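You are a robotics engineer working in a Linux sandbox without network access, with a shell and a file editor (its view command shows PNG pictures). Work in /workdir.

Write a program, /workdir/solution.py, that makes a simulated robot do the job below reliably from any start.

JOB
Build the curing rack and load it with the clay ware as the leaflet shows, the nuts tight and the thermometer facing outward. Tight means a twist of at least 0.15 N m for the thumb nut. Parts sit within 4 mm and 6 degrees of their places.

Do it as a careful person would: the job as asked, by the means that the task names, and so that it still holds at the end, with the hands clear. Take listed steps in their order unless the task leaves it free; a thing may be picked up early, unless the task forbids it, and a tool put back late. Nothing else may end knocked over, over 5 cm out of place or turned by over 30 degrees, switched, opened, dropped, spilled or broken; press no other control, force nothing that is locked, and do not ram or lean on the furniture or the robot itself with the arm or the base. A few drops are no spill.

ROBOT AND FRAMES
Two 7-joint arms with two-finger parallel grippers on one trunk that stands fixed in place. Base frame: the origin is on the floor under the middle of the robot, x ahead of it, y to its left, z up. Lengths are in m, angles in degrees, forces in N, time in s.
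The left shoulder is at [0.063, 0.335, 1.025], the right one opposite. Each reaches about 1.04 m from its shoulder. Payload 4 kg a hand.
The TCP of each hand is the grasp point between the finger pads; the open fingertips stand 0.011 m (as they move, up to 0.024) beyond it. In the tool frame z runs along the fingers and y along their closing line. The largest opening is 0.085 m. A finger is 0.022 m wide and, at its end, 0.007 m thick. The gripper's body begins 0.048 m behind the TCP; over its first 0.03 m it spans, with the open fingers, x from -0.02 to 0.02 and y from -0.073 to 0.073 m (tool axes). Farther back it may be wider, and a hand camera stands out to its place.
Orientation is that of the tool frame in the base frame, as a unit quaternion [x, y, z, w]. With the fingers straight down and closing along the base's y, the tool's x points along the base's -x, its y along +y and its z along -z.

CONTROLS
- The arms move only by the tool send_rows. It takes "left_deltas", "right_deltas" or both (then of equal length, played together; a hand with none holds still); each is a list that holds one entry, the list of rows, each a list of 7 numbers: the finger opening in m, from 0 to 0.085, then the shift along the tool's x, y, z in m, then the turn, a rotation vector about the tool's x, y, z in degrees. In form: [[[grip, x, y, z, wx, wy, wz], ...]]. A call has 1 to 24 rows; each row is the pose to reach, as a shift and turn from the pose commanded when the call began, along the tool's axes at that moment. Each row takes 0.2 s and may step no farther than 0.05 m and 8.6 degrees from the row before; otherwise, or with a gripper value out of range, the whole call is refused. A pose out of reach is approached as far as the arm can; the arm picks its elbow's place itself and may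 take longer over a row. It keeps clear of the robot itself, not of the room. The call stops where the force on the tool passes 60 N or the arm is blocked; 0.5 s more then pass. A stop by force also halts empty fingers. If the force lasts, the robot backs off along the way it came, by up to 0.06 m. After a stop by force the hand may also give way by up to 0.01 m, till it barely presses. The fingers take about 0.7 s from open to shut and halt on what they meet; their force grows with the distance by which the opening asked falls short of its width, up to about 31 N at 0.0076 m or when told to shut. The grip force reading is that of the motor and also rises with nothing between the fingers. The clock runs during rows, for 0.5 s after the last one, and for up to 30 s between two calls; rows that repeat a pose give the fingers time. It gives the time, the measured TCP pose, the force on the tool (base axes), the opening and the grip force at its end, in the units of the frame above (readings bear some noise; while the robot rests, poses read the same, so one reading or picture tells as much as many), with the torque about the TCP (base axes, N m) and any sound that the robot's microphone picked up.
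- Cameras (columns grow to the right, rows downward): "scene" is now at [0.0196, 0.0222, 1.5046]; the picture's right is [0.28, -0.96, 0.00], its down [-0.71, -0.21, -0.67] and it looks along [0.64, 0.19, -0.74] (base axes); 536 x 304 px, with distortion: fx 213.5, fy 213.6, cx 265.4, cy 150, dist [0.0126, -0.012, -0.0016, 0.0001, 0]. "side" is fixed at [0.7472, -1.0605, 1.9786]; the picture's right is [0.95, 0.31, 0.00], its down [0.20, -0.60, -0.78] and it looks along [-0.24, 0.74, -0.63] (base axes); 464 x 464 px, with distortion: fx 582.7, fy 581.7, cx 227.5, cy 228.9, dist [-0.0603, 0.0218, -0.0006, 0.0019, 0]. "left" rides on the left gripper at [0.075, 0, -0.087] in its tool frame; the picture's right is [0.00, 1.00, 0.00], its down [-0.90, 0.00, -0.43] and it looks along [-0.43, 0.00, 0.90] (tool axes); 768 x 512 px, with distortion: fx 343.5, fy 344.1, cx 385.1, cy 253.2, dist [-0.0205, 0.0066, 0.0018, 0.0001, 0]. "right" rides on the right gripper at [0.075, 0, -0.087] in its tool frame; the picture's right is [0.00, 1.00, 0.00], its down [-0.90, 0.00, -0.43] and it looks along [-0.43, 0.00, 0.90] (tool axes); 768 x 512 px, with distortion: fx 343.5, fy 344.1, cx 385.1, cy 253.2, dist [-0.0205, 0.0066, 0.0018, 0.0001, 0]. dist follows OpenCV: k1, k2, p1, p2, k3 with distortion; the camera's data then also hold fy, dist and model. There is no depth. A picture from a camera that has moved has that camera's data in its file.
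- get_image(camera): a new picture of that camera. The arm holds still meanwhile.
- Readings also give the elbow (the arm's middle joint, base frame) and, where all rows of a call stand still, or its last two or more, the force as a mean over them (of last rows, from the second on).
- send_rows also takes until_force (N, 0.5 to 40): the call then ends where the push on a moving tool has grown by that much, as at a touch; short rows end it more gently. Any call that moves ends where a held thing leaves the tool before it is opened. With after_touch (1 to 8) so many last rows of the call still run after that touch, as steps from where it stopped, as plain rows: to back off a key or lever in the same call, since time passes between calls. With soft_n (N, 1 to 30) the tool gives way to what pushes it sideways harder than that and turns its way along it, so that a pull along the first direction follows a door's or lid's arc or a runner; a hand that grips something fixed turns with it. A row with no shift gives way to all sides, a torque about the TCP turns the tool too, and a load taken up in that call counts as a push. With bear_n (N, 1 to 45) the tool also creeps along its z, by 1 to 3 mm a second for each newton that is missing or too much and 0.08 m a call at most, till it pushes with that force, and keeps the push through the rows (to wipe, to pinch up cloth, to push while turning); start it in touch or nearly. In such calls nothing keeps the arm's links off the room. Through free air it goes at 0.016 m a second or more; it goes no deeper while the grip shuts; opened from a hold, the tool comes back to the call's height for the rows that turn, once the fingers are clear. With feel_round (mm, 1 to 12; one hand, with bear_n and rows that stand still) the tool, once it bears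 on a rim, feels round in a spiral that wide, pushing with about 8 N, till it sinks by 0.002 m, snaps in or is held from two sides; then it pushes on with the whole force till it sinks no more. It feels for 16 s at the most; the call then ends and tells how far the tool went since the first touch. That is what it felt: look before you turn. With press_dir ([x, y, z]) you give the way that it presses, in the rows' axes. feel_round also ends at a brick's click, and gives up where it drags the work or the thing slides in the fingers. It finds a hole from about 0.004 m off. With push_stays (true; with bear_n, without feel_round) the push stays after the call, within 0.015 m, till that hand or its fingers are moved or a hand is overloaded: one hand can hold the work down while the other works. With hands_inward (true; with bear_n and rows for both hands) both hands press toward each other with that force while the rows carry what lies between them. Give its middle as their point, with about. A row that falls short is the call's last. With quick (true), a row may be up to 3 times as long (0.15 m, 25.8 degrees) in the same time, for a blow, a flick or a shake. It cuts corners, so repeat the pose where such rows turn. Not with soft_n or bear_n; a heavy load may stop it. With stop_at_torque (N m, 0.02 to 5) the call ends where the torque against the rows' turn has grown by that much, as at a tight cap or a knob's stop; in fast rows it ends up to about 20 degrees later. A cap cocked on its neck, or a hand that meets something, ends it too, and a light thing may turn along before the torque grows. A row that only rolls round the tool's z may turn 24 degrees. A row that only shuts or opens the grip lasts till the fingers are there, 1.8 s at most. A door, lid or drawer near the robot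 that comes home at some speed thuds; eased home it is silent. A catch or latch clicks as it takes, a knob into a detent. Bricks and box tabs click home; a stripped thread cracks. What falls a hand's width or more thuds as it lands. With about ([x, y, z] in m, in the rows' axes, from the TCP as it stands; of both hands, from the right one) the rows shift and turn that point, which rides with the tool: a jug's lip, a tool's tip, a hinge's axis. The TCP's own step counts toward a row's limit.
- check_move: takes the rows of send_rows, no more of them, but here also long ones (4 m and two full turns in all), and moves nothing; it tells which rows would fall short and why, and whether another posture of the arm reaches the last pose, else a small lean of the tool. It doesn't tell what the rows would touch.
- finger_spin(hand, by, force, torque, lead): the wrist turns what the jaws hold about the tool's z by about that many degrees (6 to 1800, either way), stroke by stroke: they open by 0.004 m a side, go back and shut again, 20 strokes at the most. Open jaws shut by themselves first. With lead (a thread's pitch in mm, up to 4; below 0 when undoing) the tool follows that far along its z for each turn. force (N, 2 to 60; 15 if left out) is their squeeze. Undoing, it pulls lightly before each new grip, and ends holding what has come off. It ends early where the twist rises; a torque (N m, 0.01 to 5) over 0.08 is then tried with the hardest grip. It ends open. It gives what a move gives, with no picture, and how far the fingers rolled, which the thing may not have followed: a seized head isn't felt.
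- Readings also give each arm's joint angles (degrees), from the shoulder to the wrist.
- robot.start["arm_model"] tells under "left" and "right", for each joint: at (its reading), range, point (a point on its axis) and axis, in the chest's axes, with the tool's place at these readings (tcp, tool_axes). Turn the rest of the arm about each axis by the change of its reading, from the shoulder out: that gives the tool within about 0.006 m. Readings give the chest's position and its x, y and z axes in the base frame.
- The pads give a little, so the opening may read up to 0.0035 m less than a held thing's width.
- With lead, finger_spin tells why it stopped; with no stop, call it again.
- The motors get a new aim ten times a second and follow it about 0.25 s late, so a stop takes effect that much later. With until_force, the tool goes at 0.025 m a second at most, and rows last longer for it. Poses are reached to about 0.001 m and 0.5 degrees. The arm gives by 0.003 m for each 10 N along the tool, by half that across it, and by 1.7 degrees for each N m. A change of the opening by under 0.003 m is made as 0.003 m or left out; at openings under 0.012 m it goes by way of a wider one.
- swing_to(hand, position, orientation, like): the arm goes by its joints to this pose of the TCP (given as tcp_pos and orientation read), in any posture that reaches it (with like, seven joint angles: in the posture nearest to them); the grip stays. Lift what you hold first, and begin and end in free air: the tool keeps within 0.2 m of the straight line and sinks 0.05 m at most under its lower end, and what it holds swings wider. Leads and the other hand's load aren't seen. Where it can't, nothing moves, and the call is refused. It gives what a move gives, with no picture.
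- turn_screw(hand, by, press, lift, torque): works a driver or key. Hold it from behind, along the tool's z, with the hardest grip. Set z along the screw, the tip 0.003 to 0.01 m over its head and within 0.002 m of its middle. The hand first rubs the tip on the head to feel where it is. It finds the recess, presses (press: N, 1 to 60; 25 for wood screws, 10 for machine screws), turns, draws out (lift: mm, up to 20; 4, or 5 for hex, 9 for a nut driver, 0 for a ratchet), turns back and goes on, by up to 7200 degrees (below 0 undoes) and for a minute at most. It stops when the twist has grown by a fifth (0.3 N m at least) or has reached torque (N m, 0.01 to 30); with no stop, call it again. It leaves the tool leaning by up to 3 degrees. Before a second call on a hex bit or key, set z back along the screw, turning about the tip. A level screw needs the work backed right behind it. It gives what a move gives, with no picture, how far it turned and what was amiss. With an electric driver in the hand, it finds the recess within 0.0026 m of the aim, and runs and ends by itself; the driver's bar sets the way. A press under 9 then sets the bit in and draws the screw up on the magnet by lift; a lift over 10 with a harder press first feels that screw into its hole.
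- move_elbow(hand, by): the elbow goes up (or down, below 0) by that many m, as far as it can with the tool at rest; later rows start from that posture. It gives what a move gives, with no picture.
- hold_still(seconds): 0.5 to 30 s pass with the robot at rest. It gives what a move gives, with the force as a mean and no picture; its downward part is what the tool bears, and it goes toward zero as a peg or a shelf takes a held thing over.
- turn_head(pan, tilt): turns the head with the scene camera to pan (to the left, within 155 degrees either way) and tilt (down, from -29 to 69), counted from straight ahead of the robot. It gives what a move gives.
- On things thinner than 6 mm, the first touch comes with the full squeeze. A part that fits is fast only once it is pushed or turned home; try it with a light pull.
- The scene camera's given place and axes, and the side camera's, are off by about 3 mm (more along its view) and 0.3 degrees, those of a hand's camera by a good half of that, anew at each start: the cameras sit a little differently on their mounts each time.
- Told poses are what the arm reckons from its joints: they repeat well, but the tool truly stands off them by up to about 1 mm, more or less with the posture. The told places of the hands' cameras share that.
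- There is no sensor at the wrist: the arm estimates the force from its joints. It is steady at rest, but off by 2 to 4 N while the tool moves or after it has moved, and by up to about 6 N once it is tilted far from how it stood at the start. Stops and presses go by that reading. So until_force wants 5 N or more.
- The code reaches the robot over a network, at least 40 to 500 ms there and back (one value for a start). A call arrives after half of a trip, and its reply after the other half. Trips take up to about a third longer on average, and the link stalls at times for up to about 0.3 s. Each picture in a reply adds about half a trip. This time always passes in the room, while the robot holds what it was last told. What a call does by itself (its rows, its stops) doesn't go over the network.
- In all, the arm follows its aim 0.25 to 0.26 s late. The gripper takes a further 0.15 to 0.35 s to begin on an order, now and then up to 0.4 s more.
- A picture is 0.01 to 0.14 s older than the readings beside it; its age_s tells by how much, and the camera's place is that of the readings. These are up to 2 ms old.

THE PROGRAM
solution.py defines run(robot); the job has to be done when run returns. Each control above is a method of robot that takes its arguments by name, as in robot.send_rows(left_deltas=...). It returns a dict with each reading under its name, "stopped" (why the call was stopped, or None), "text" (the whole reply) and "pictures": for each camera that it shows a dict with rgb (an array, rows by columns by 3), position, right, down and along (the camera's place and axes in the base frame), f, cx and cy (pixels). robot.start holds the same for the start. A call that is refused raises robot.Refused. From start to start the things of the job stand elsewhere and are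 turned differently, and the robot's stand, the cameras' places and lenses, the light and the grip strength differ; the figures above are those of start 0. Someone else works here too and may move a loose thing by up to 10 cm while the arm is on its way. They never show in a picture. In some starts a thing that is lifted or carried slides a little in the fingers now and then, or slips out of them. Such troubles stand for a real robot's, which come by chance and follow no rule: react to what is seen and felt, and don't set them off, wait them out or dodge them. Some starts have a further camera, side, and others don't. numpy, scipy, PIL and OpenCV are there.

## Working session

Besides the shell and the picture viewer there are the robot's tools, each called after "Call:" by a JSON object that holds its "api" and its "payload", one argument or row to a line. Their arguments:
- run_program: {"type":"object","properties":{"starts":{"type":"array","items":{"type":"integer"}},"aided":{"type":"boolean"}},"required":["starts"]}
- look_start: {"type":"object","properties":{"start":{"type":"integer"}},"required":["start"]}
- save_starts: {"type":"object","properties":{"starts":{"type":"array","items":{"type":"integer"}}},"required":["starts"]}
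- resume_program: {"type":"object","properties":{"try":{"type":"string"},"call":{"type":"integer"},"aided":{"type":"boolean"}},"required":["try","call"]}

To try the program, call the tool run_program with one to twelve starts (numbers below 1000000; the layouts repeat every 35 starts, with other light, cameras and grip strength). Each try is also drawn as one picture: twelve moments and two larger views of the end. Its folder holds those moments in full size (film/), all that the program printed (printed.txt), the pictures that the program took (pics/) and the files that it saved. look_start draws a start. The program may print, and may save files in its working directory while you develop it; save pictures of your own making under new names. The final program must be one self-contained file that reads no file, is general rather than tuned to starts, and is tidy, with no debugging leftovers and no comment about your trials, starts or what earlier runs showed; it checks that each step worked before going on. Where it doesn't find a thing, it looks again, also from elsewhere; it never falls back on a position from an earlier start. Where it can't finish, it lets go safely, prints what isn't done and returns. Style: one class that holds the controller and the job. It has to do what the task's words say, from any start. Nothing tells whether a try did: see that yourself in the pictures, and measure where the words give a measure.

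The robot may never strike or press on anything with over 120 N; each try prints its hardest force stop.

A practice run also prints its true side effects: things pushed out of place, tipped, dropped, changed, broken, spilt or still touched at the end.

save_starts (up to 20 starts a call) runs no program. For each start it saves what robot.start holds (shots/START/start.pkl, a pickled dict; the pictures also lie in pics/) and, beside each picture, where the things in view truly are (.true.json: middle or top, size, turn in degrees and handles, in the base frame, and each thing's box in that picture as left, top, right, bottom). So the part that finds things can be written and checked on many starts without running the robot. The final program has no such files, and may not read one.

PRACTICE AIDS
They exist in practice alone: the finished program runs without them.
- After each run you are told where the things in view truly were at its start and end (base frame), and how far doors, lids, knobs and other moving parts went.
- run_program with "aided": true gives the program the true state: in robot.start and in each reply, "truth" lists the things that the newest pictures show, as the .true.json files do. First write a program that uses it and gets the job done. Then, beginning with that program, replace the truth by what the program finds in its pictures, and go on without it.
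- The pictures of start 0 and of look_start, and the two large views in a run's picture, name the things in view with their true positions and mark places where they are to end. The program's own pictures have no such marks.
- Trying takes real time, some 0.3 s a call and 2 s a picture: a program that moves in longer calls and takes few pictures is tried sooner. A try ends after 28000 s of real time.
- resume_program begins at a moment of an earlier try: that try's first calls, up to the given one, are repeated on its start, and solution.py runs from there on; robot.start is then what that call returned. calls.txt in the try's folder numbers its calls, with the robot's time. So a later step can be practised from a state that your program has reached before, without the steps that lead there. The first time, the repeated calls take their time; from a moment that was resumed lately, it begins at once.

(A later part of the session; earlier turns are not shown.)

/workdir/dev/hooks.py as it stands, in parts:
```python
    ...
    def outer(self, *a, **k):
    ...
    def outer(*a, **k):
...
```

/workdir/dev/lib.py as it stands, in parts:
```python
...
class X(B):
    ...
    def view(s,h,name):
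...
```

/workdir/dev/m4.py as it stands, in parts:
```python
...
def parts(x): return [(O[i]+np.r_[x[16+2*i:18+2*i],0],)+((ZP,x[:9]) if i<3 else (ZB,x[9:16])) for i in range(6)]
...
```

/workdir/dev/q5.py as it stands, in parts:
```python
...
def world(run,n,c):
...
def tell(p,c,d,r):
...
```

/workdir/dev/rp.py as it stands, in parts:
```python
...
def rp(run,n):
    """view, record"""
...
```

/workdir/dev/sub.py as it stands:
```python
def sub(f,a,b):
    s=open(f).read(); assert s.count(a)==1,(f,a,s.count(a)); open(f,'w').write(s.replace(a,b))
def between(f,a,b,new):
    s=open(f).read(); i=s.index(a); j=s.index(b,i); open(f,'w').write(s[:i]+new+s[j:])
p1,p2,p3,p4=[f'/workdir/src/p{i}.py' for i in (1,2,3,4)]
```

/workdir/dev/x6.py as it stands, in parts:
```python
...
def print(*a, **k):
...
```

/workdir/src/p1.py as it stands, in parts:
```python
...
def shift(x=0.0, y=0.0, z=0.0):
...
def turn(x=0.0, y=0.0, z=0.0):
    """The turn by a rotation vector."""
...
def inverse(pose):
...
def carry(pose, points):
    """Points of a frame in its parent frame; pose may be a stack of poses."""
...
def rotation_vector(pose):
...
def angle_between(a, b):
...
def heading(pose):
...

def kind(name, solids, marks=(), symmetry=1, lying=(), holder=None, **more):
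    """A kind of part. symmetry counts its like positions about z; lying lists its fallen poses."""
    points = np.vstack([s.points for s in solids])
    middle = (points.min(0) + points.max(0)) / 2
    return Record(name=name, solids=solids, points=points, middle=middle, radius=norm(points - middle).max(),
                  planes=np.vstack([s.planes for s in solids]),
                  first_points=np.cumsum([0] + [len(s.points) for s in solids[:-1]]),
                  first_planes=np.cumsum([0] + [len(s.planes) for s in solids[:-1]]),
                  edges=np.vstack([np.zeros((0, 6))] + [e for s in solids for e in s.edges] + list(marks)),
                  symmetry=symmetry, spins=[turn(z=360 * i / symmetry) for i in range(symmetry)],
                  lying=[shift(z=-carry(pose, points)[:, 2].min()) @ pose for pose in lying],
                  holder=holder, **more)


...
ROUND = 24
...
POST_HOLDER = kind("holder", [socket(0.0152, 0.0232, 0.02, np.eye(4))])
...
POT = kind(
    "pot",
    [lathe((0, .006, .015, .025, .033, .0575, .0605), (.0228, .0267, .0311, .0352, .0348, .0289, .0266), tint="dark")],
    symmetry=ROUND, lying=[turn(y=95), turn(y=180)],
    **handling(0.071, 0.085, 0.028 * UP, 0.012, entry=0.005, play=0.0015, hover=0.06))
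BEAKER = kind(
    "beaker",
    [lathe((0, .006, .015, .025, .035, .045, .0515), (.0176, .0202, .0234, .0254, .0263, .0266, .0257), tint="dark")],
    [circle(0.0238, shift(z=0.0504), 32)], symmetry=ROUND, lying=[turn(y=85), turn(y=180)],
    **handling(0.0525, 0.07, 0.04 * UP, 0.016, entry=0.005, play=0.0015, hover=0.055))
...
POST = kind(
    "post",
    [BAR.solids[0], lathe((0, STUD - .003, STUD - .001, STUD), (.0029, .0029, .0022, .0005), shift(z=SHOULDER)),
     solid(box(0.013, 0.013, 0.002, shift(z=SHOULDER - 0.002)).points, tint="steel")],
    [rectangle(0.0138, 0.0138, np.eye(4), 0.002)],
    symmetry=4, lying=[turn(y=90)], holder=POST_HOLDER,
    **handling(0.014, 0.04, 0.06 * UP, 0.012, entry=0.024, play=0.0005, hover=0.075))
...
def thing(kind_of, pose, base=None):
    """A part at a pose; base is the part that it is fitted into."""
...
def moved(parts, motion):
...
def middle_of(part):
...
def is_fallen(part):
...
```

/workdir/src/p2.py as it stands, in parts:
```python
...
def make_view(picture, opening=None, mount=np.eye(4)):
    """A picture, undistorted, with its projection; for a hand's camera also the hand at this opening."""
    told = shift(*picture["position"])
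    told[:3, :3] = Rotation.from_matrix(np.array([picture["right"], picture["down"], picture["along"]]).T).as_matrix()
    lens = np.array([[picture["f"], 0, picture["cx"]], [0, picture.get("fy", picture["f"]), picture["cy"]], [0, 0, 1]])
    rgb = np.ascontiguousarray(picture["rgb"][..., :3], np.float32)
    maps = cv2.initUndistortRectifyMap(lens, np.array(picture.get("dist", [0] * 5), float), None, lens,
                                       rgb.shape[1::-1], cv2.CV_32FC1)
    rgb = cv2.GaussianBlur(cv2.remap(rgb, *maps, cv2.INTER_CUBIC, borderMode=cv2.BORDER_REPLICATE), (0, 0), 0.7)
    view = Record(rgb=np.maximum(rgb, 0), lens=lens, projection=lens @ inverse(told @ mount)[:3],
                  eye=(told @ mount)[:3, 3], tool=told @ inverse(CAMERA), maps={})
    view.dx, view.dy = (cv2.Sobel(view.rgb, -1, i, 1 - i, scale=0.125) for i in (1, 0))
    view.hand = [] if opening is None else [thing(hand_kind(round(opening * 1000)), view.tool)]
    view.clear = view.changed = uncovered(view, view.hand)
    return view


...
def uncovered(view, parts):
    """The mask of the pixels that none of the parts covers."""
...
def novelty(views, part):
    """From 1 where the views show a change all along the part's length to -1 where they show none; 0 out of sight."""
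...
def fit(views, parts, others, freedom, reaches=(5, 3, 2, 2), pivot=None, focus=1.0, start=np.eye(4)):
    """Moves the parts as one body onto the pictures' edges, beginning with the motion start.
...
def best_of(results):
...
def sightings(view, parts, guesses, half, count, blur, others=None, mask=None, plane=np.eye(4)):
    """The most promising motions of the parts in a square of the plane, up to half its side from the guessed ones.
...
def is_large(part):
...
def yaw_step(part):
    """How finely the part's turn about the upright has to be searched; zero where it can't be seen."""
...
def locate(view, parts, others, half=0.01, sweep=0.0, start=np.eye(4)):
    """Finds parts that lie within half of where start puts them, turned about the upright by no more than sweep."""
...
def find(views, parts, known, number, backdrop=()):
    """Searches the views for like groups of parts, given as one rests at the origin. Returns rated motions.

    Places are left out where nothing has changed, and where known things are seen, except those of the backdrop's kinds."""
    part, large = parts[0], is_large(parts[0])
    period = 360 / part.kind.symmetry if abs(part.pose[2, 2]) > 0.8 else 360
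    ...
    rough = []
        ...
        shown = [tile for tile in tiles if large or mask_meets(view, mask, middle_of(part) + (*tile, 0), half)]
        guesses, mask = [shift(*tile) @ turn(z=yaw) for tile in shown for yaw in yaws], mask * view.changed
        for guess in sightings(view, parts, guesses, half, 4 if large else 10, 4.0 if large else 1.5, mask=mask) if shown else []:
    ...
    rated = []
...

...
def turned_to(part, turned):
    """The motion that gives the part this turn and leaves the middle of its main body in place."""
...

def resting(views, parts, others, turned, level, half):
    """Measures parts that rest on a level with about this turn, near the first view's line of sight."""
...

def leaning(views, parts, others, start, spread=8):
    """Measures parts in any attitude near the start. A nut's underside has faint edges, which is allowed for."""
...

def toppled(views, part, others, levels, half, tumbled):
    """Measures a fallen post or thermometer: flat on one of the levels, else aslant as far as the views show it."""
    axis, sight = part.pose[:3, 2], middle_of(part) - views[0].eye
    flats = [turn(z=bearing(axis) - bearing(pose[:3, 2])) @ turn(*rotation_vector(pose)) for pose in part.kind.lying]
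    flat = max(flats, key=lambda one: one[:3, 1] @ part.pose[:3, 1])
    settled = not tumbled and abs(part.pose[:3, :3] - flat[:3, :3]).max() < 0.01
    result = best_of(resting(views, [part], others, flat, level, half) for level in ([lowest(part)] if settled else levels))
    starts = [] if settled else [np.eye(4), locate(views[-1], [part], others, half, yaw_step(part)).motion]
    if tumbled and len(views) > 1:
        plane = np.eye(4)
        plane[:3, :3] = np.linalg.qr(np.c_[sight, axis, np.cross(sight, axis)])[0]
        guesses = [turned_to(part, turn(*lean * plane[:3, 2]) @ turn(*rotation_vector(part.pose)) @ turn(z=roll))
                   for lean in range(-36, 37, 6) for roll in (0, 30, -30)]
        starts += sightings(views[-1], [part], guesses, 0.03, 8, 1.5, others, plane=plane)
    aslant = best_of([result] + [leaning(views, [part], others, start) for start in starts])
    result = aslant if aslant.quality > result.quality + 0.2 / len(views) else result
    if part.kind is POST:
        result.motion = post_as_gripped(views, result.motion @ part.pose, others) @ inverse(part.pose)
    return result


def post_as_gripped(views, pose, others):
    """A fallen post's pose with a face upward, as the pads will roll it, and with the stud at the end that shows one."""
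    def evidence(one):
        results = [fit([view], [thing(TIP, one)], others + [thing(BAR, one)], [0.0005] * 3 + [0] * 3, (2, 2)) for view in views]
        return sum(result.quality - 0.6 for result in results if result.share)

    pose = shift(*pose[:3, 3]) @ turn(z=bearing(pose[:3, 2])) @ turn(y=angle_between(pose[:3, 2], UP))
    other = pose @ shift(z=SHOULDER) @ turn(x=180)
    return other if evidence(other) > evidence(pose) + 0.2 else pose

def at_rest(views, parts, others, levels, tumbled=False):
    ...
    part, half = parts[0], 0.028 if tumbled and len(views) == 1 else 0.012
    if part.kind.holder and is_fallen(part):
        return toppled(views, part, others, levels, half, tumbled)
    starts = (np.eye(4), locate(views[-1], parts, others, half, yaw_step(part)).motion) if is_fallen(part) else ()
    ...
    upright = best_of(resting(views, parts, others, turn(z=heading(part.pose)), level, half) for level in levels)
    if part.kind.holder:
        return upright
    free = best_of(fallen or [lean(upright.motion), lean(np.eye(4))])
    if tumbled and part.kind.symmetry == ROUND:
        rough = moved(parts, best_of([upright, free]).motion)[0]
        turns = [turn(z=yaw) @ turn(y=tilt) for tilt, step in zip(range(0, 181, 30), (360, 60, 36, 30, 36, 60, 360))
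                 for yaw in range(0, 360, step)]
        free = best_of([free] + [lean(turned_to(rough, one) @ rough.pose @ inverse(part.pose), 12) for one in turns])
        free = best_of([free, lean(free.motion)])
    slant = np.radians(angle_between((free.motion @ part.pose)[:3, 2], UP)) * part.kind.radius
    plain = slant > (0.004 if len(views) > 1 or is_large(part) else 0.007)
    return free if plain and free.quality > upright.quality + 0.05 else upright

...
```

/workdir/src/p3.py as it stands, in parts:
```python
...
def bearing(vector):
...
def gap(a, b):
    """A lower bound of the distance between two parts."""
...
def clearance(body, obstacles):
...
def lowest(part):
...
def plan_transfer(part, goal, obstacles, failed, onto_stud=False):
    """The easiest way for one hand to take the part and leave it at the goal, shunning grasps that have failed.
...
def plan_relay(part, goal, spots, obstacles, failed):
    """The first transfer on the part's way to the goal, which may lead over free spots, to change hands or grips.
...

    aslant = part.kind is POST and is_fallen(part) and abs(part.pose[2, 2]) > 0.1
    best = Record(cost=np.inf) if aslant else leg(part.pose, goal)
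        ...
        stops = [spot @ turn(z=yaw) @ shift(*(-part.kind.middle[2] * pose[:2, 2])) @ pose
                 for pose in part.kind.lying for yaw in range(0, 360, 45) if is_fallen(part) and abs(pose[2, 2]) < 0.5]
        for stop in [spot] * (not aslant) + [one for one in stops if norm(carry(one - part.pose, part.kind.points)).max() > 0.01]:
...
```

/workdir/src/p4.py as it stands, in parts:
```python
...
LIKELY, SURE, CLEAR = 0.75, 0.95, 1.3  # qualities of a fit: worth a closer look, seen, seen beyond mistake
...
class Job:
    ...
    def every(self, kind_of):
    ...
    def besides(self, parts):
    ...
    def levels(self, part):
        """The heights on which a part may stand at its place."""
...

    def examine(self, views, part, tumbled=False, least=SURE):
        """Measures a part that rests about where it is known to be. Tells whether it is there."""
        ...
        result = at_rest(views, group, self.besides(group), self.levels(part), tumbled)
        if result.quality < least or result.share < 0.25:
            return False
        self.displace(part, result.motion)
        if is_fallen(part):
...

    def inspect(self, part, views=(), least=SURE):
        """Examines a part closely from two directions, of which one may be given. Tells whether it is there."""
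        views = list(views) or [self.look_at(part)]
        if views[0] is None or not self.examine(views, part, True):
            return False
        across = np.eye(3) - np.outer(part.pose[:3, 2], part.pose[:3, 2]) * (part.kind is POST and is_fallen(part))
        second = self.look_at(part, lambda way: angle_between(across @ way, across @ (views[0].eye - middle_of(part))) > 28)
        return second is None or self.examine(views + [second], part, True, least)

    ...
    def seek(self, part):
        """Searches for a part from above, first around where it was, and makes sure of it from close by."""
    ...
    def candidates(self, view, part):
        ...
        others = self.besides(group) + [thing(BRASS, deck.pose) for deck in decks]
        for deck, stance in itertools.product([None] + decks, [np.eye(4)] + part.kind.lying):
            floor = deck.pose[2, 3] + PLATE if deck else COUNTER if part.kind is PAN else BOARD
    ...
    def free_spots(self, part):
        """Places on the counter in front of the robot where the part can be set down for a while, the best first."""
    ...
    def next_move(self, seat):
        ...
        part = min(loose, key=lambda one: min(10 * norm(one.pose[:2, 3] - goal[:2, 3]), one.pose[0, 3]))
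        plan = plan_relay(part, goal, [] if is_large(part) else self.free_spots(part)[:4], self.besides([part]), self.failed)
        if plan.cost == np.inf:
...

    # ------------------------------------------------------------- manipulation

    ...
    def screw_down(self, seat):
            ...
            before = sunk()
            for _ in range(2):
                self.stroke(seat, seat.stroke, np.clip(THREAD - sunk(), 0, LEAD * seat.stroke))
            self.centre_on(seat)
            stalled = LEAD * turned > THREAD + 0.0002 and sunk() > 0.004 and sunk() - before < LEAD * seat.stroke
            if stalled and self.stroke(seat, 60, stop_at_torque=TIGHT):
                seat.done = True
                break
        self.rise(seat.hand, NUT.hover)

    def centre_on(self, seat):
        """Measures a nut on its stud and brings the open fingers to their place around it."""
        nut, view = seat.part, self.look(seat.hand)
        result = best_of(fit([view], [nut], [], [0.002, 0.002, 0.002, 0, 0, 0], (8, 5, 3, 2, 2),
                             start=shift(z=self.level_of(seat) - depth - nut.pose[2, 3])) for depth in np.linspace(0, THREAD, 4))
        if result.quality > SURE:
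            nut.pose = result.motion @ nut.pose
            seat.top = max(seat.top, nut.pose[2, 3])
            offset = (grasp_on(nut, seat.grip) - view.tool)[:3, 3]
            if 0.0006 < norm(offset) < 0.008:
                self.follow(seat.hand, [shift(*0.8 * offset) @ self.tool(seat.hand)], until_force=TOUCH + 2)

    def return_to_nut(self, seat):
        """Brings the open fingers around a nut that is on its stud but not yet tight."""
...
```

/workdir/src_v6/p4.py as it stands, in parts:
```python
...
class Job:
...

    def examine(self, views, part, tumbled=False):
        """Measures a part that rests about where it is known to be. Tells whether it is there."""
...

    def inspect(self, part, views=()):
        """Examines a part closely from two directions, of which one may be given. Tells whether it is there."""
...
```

View /workdir/dev/a.png

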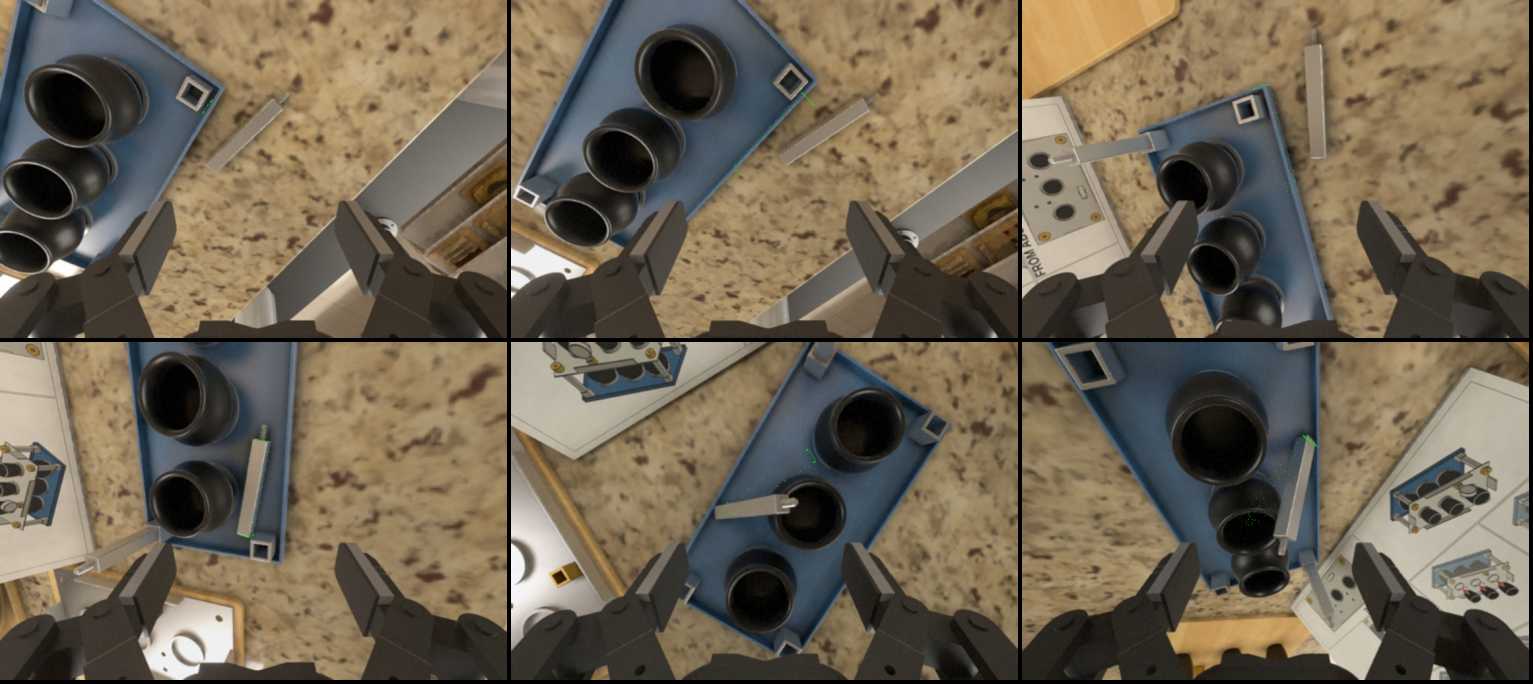

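```bash
cd /workdir/dev; python3 - <<'E'
from sub import *
between(p2,"def toppled","def post_as_gripped",'''def toppled(views, part, others, levels, half, tumbled):
    """Measures a post or thermometer that isn't upright: flat on one of the levels, else aslant as far as the views show it.

    If it may have tumbled, one view is searched for all its attitudes, and two for its depth in the first."""
    axis, sight, starts = part.pose[:3, 2], middle_of(part) - views[0].eye, []
    if tumbled and len(views) == 1:
        guesses = [grounded(part, turn(z=yaw) @ turn(*rotation_vector(pose)), levels[0], views[0])
                   for pose in part.kind.lying + part.kind.aslant for yaw in range(0, 360, 10)]
        starts = sightings(views[0], [part], guesses, half, 12, 1.5, others)
    elif tumbled:
        plane = np.eye(4)
        plane[:3, :3] = np.linalg.qr(np.c_[sight, axis, np.cross(sight, axis)])[0]
        guesses = [turned_to(part, turn(*lean * plane[:3, 2]) @ turn(*rotation_vector(part.pose)) @ turn(z=roll))
                   for lean in range(-60, 61, 6) for roll in (0, 30, -30)]
        starts = sightings(views[-1], [part], guesses, 0.04, 12, 1.5, others, plane=plane)
    if tumbled or abs(axis[2]) > 0.01:
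        starts += [np.eye(4), locate(views[-1], [part], others, half, yaw_step(part)).motion]
    aslant = best_of([Record(motion=np.eye(4), quality=0)] + [leaning(views, [part], others, start) for start in starts])
    rough = moved([part], aslant.motion)[0]
    flats = [turn(z=bearing(rough.pose[:3, 2]) - bearing(pose[:3, 2])) @ turn(*rotation_vector(pose)) for pose in part.kind.lying]
    flat = max(flats, key=lambda one: one[:3, 1] @ rough.pose[:3, 1])
    result = best_of(resting(views, [rough], others, flat, level, half) for level in (levels if starts else [lowest(part)]))
    result.motion = result.motion @ aslant.motion
    result = aslant if aslant.quality > result.quality + 0.2 / len(views) else result
    if part.kind is POST:
        result.motion = post_as_gripped(views, result.motion @ part.pose, others) @ inverse(part.pose)
    return result


''')
between(p2,"def resting","def leaning",'''def grounded(part, turned, level, view):
    """The motion that gives the part this turn and moves it along the view's line of sight until it rests on the level."""
    motion, sight = turned_to(part, turned), middle_of(part) - view.eye
    return shift(*(sight * (level - lowest(moved([part], motion)[0])) / sight[2])) @ motion


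def resting(views, parts, others, turned, level, half):
    """Measures parts that rest on a level with about this turn."""
    sweep = yaw_step(thing(parts[0].kind, turned))
    result = locate(views[-1], parts, others, half, sweep, grounded(parts[0], turned, level, views[0]))
    if len(views) == 1:
        return result
    return fit(views, parts, others, [0.002, 0.002, 0.0007, 0, 0, sweep / 4], start=result.motion)


''')
between(p2,"    if part.kind.holder and is_fallen(part):\n","    free = best_of(fallen or",'''    if part.kind.holder:
        standing = part.pose[2, 2] > 0.99
        results = [resting(views, parts, others, turn(z=heading(part.pose)), level, half) for level in levels if standing or tumbled]
        if not standing or tumbled and not part.base and best_of(results).quality < 1.5:
            results.append(toppled(views, part, others, levels, half, tumbled))
        return best_of(results)
    starts = (np.eye(4), locate(views[-1], parts, others, half, yaw_step(part)).motion) if is_fallen(part) else ()
    fallen = [lean(start) for start in starts]
    if fallen and not tumbled:
        return best_of(fallen)
    upright = best_of(resting(views, parts, others, turn(z=heading(part.pose)), level, half) for level in levels)
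''')
sub(p1,"def kind(name, solids, marks=(), symmetry=1, lying=(), holder=None, **more):\n    \"\"\"A kind of part. symmetry counts its like positions about z; lying lists its fallen poses.\"\"\"",
 "def kind(name, solids, marks=(), symmetry=1, lying=(), aslant=(), holder=None, **more):\n    \"\"\"A kind of part. symmetry counts its like positions about z; lying and aslant list its fallen poses.\"\"\"")
sub(p1,'''                  lying=[shift(z=-carry(pose, points)[:, 2].min()) @ pose for pose in lying],
''','''                  lying=[shift(z=-carry(pose, points)[:, 2].min()) @ pose for pose in lying],
                  aslant=[shift(z=-carry(pose, points)[:, 2].min()) @ pose for pose in aslant],
''')
sub(p1,"lying=[turn(y=90)], holder=POST_HOLDER","lying=[turn(y=90)], aslant=[turn(y=70), turn(y=42)], holder=POST_HOLDER")
sub(p2,"guesses, mask = [shift(*tile) @ turn(z=yaw) for tile in shown for yaw in yaws], mask * view.changed","guesses, mask = [shift(*tile) @ turn(z=yaw) for tile in shown for yaw in yaws], mask if view.changed is None else view.changed")
sub(p2,"    view.clear = view.changed = uncovered(view, view.hand)","    view.clear, view.changed = uncovered(view, view.hand), None")
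sub(p2,"Places are left out where nothing has changed, and where known things are seen, except those of the backdrop's kinds.","Places are left out where nothing has changed or, if that isn't known, where known things but the backdrop's kinds are seen.")
sub(p3,"aslant = part.kind is POST and is_fallen(part) and abs(part.pose[2, 2]) > 0.1","aslant = part.kind is POST and 0.1 < abs(part.pose[2, 2]) < 0.99")
sub(p3,"if is_fallen(part) and abs(pose[2, 2]) < 0.5]","if (aslant or is_fallen(part)) and abs(pose[2, 2]) < 0.5]")
sub(p4,"[np.eye(4)] + part.kind.lying):","[np.eye(4)] + part.kind.lying + part.kind.aslant):")
sub(p4,"def examine(self, views, part, tumbled=False, least=SURE):","def examine(self, views, part, tumbled=False):")
sub(p4,'''        if result.quality < least or result.share < 0.25:
            return False
''','''        part.quality = result.quality
        if result.quality < SURE or result.share < 0.25:
            return False
''')
sub(p4,"def inspect(self, part, views=(), least=SURE):","def inspect(self, part, views=()):")
sub(p4,"part, True, least)","part, True)")
sub(p4,"(part.kind is POST and is_fallen(part))\n","(part.kind is POST and part.pose[2, 2] < 0.99)\n")
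sub(p4,'''                    if self.inspect(part, least=CLEAR if part.kind.symmetry == ROUND else SURE) \\
                            and clearance([part], [other for other in self.every(part.kind) if other is not part]) > -0.005:
''','''                    if self.inspect(part) and part.quality + 0.3 * novelty(compared, part) > CLEAR \\
                            and clearance([part], [other for other in self.every(part.kind) if other is not part]) > -0.005:
''')
between(p4,"        plan = plan_relay(part, goal, [] if","    # ------------------------------------------------------------- manipulation",'''        for _ in range(2):
            plan = plan_relay(part, goal, [] if is_large(part) else self.free_spots(part)[:4], self.besides([part]), self.failed)
            if plan.cost < np.inf:
                return part, plan, plan.goal is goal
            if not self.inspect(part):
                self.seek(part)
        return *self.make_room(part), False

    def make_room(self, part):
        """The pot or beaker that keeps the hands from a part, and the transfer that puts it aside."""
        for other in sorted(self.every(POT) + self.every(BEAKER), key=lambda one: gap(one, part)):
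            if other is not part and gap(other, part) < 0.03:
                spot = max(self.free_spots(other)[:4], key=lambda one: abs(one[1, 3]))
                plan = plan_transfer(other, spot, self.besides([other]), self.failed)
                if plan.cost < np.inf:
                    for seat in self.seats:
                        if seat.part is other:
                            seat.part, seat.done, other.base = None, False, None
                    return other, plan
        raise RuntimeError(f"no hand can bring the {part.kind.name} to its seat")

''')
E
export OMP_NUM_THREADS=1 OPENBLAS_NUM_THREADS=1; cat > q12.py <<'E'
from q5 import *
rng=np.random.default_rng(0)
C=[('037_start3',(0.346,-0.082,0.922),[(66,60),(59,60)]),('037_start3',(0.421,0.112,0.926),[(142,143)]),('037_start20',(0.578,0.047,0.964),[(52,155),(54,57),(56,57),(154,155),(89,90),(98,99)]),
('036_start3',(0.508, 0.205, 0.932),[(116,117),(118,119)]),('036_start3',(0.539, 0.276, 0.949),[(149,150),(124,125)]),('036_start3',(0.625, 0.398, 0.944),[(157,158),(151,158)]),
('036_start3',(0.508, 0.151, 0.943),[(164,165),(166,165)]),('036_start3',(0.481, 0.05, 0.943),[(216,217),(218,219)]),
('036_start20',(0.616, 0.139, 0.922),[(52,53)]),('036_start20',(0.619, 0.316, 0.935),[(171,181),(166,171)]),('036_start20',(0.566, 0.281, 0.94),[(171,181),(192,194)])]
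for run,c,pairs in C:
  c=np.array(c)
  for a,b in pairs:
    v,d,J=world(run,a,c); w,e=rp(run,b)
    p=thing(POST,shift(*(c[:2]+rng.normal(0,.007,2)),0.932)@turn(z=rng.uniform(0,360))@turn(y=90)@shift(*-POST.middle)); J.things.append(p); t0=time.time()
    ok=J.examine([v],p,True); s=f"{run[4:]} {a} {tell(p,c,d,p)}"
    ok=J.examine([v,w],p,True); ax=p.pose[:3,2]; A=np.eye(3)-np.outer(ax,ax)
    print(s,'|',b,tell(p,c,d,p),f"ang{angle_between(A@(v.eye-c),A@(w.eye-c)):.0f} {time.time()-t0:.1f}s")
E
python3 q12.py
```

```text
start3 66 along -0.6 off 1.8 t  92/90 q1.54 | 60 along -0.0 off 0.3 t  90/90 q1.41 ang19 1.6s
start3 59 along -0.7 off 0.1 t  90/90 q1.21 | 60 along -0.0 off 0.3 t  90/90 q1.36 ang29 1.4s
start3 142 along -0.9 off 1.1 t  90/90 q1.59 | 143 along -0.7 off 0.5 t  90/90 q1.66 ang33 1.1s
start20 52 along  2.4 off 1.0 t  40/40 q1.86 | 155 along  0.8 off 0.8 t  40/40 q1.79 ang45 1.2s
start20 54 along -0.1 off 1.4 t  40/40 q2.02 | 57 along  2.5 off 1.2 t  39/40 q1.81 ang9 1.1s
start20 56 along -1.1 off 1.5 t  41/40 q1.82 | 57 along -0.5 off 0.7 t  41/40 q1.80 ang21 1.0s
start20 154 along  4.8 off 3.2 t  39/40 q1.73 | 155 along  0.6 off 0.6 t  40/40 q1.80 ang41 1.3s
start20 89 along  2.0 off 0.4 t  40/40 q1.78 | 90 along  0.3 off 0.9 t  40/40 q1.81 ang38 1.5s
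start20 98 along  5.3 off 3.8 t  38/40 q1.74 | 99 along  0.5 off 0.7 t  40/40 q1.79 ang34 1.7s
start3 116 along 26.9 off27.6 t  96/98 q1.31 | 117 along  5.9 off34.4 t  81/98 q1.08 ang19 1.4s
start3 118 along -1.0 off 7.8 t  90/98 q1.27 | 119 along -1.3 off 1.1 t  99/98 q1.35 ang27 1.5s
start3 149 along 24.5 off 4.0 t  34/77 q1.47 | 150 along -1.0 off 1.7 t  77/77 q1.82 ang18 1.6s
start3 124 along 18.6 off 1.6 t  40/77 q1.53 | 125 along -0.4 off 0.4 t  75/77 q1.37 ang5 1.5s
start3 157 along 18.3 off11.4 t  90/104 q1.75 | 158 along -1.6 off 0.3 t 105/104 q1.44 ang23 1.2s
start3 151 along 14.1 off11.5 t  90/104 q1.47 | 158 along -0.9 off 1.0 t 105/104 q1.51 ang25 1.3s
start3 164 along -2.0 off 9.1 t  90/102 q1.32 | 165 along -1.0 off 1.6 t 103/102 q1.29 ang10 1.4s
start3 166 along-13.5 off 9.7 t  90/102 q1.28 | 165 along-13.5 off 9.7 t  90/102 q0.89 ang16 1.3s
start3 216 along -0.6 off 9.1 t  90/102 q1.08 | 217 along -0.1 off 0.9 t 103/102 q1.44 ang6 1.3s
start3 218 along -7.5 off 8.3 t  88/102 q1.46 | 219 along -3.2 off31.6 t  90/102 q1.33 ang18 1.3s
start20 52 along -0.5 off 0.4 t  90/90 q1.42 | 53 along -0.5 off 0.3 t  90/90 q1.44 ang28 1.5s
start20 171 along -7.0 off 6.0 t  90/90 q1.27 | 181 along -7.0 off 6.0 t  90/90 q1.40 ang81 1.0s
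start20 166 along  0.4 off 1.0 t  90/90 q1.09 | 171 along-19.4 off 8.9 t  75/90 q1.12 ang63 1.0s
start20 171 along-10.2 off19.4 t  73/90 q1.16 | 181 along-10.2 off19.4 t  73/90 q0.68 ang75 1.3s
start20 192 along -3.8 off 5.7 t  90/90 q1.21 | 194 along -0.5 off 1.1 t  89/90 q1.29 ang17 1.2s
```

```bash
cd /workdir; cat mk.sh; wc -l src/*.py; ls runs | tail -5; ls dev
```

```text
#!/bin/bash
cd /workdir; cat src/p1.py src/p2.py src/p3.py src/p4.py > solution.py
for f in "$@"; do cat dev/$f.py >> solution.py; done
python3 -c "import ast;ast.parse(open('solution.py').read())"
  278 src/p1.py
  511 src/p2.py
  287 src/p3.py
  704 src/p4.py
 1780 total
035_start14
036_start20
036_start3
037_start20
037_start3
E.npy
a.png
all.txt
b.png
ba.py
base.py
c.png
c1.py
c2.py
c3.py
cam.py
d.png
d1.txt
dry.py
ds.py
e1.py
e2.py
e3.py
e4.py
ef.py
fcal.py
hooks.py
jt.py
jumps.py
k1.py
k1.txt
k2.py
k3.py
k4.py
k4.txt
lib.py
m1.py
m2.py
m3.py
m4.py
mkres.py
n1.py
n10.py
n2.py
n3.py
n4.py
n5.py
n6.py
n7.py
n8.py
n9.py
o1.txt
o2.txt
q1.py
q10.py
q11.py
q12.py
q2.py
q3.py
q4.py
q5.py
q6.py
q7.py
q8.py
q9.py
res.py
rp.py
scenes0.png
scenes1.png
scenes2.png
sheet.py
show.py
slides.py
sub.py
t1.py
t2.py
t3.py
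t4.py
t5.py
t6.py
t7.py
t8.py
t9.py
truth.py
u1.py
u2.py
u3.py
u4.py
u5.py
u6.py
u7.py
vis.py
w1.py
w2.py
w3.py
w4.py
x1.py
x2.py
x3.py
x4.py
x5.py
x6.py
x7.py
x_007_start14_left.npy
x_007_start14_right.npy
x_007_start2_left.npy
x_007_start2_right.npy
xl0.npy
```

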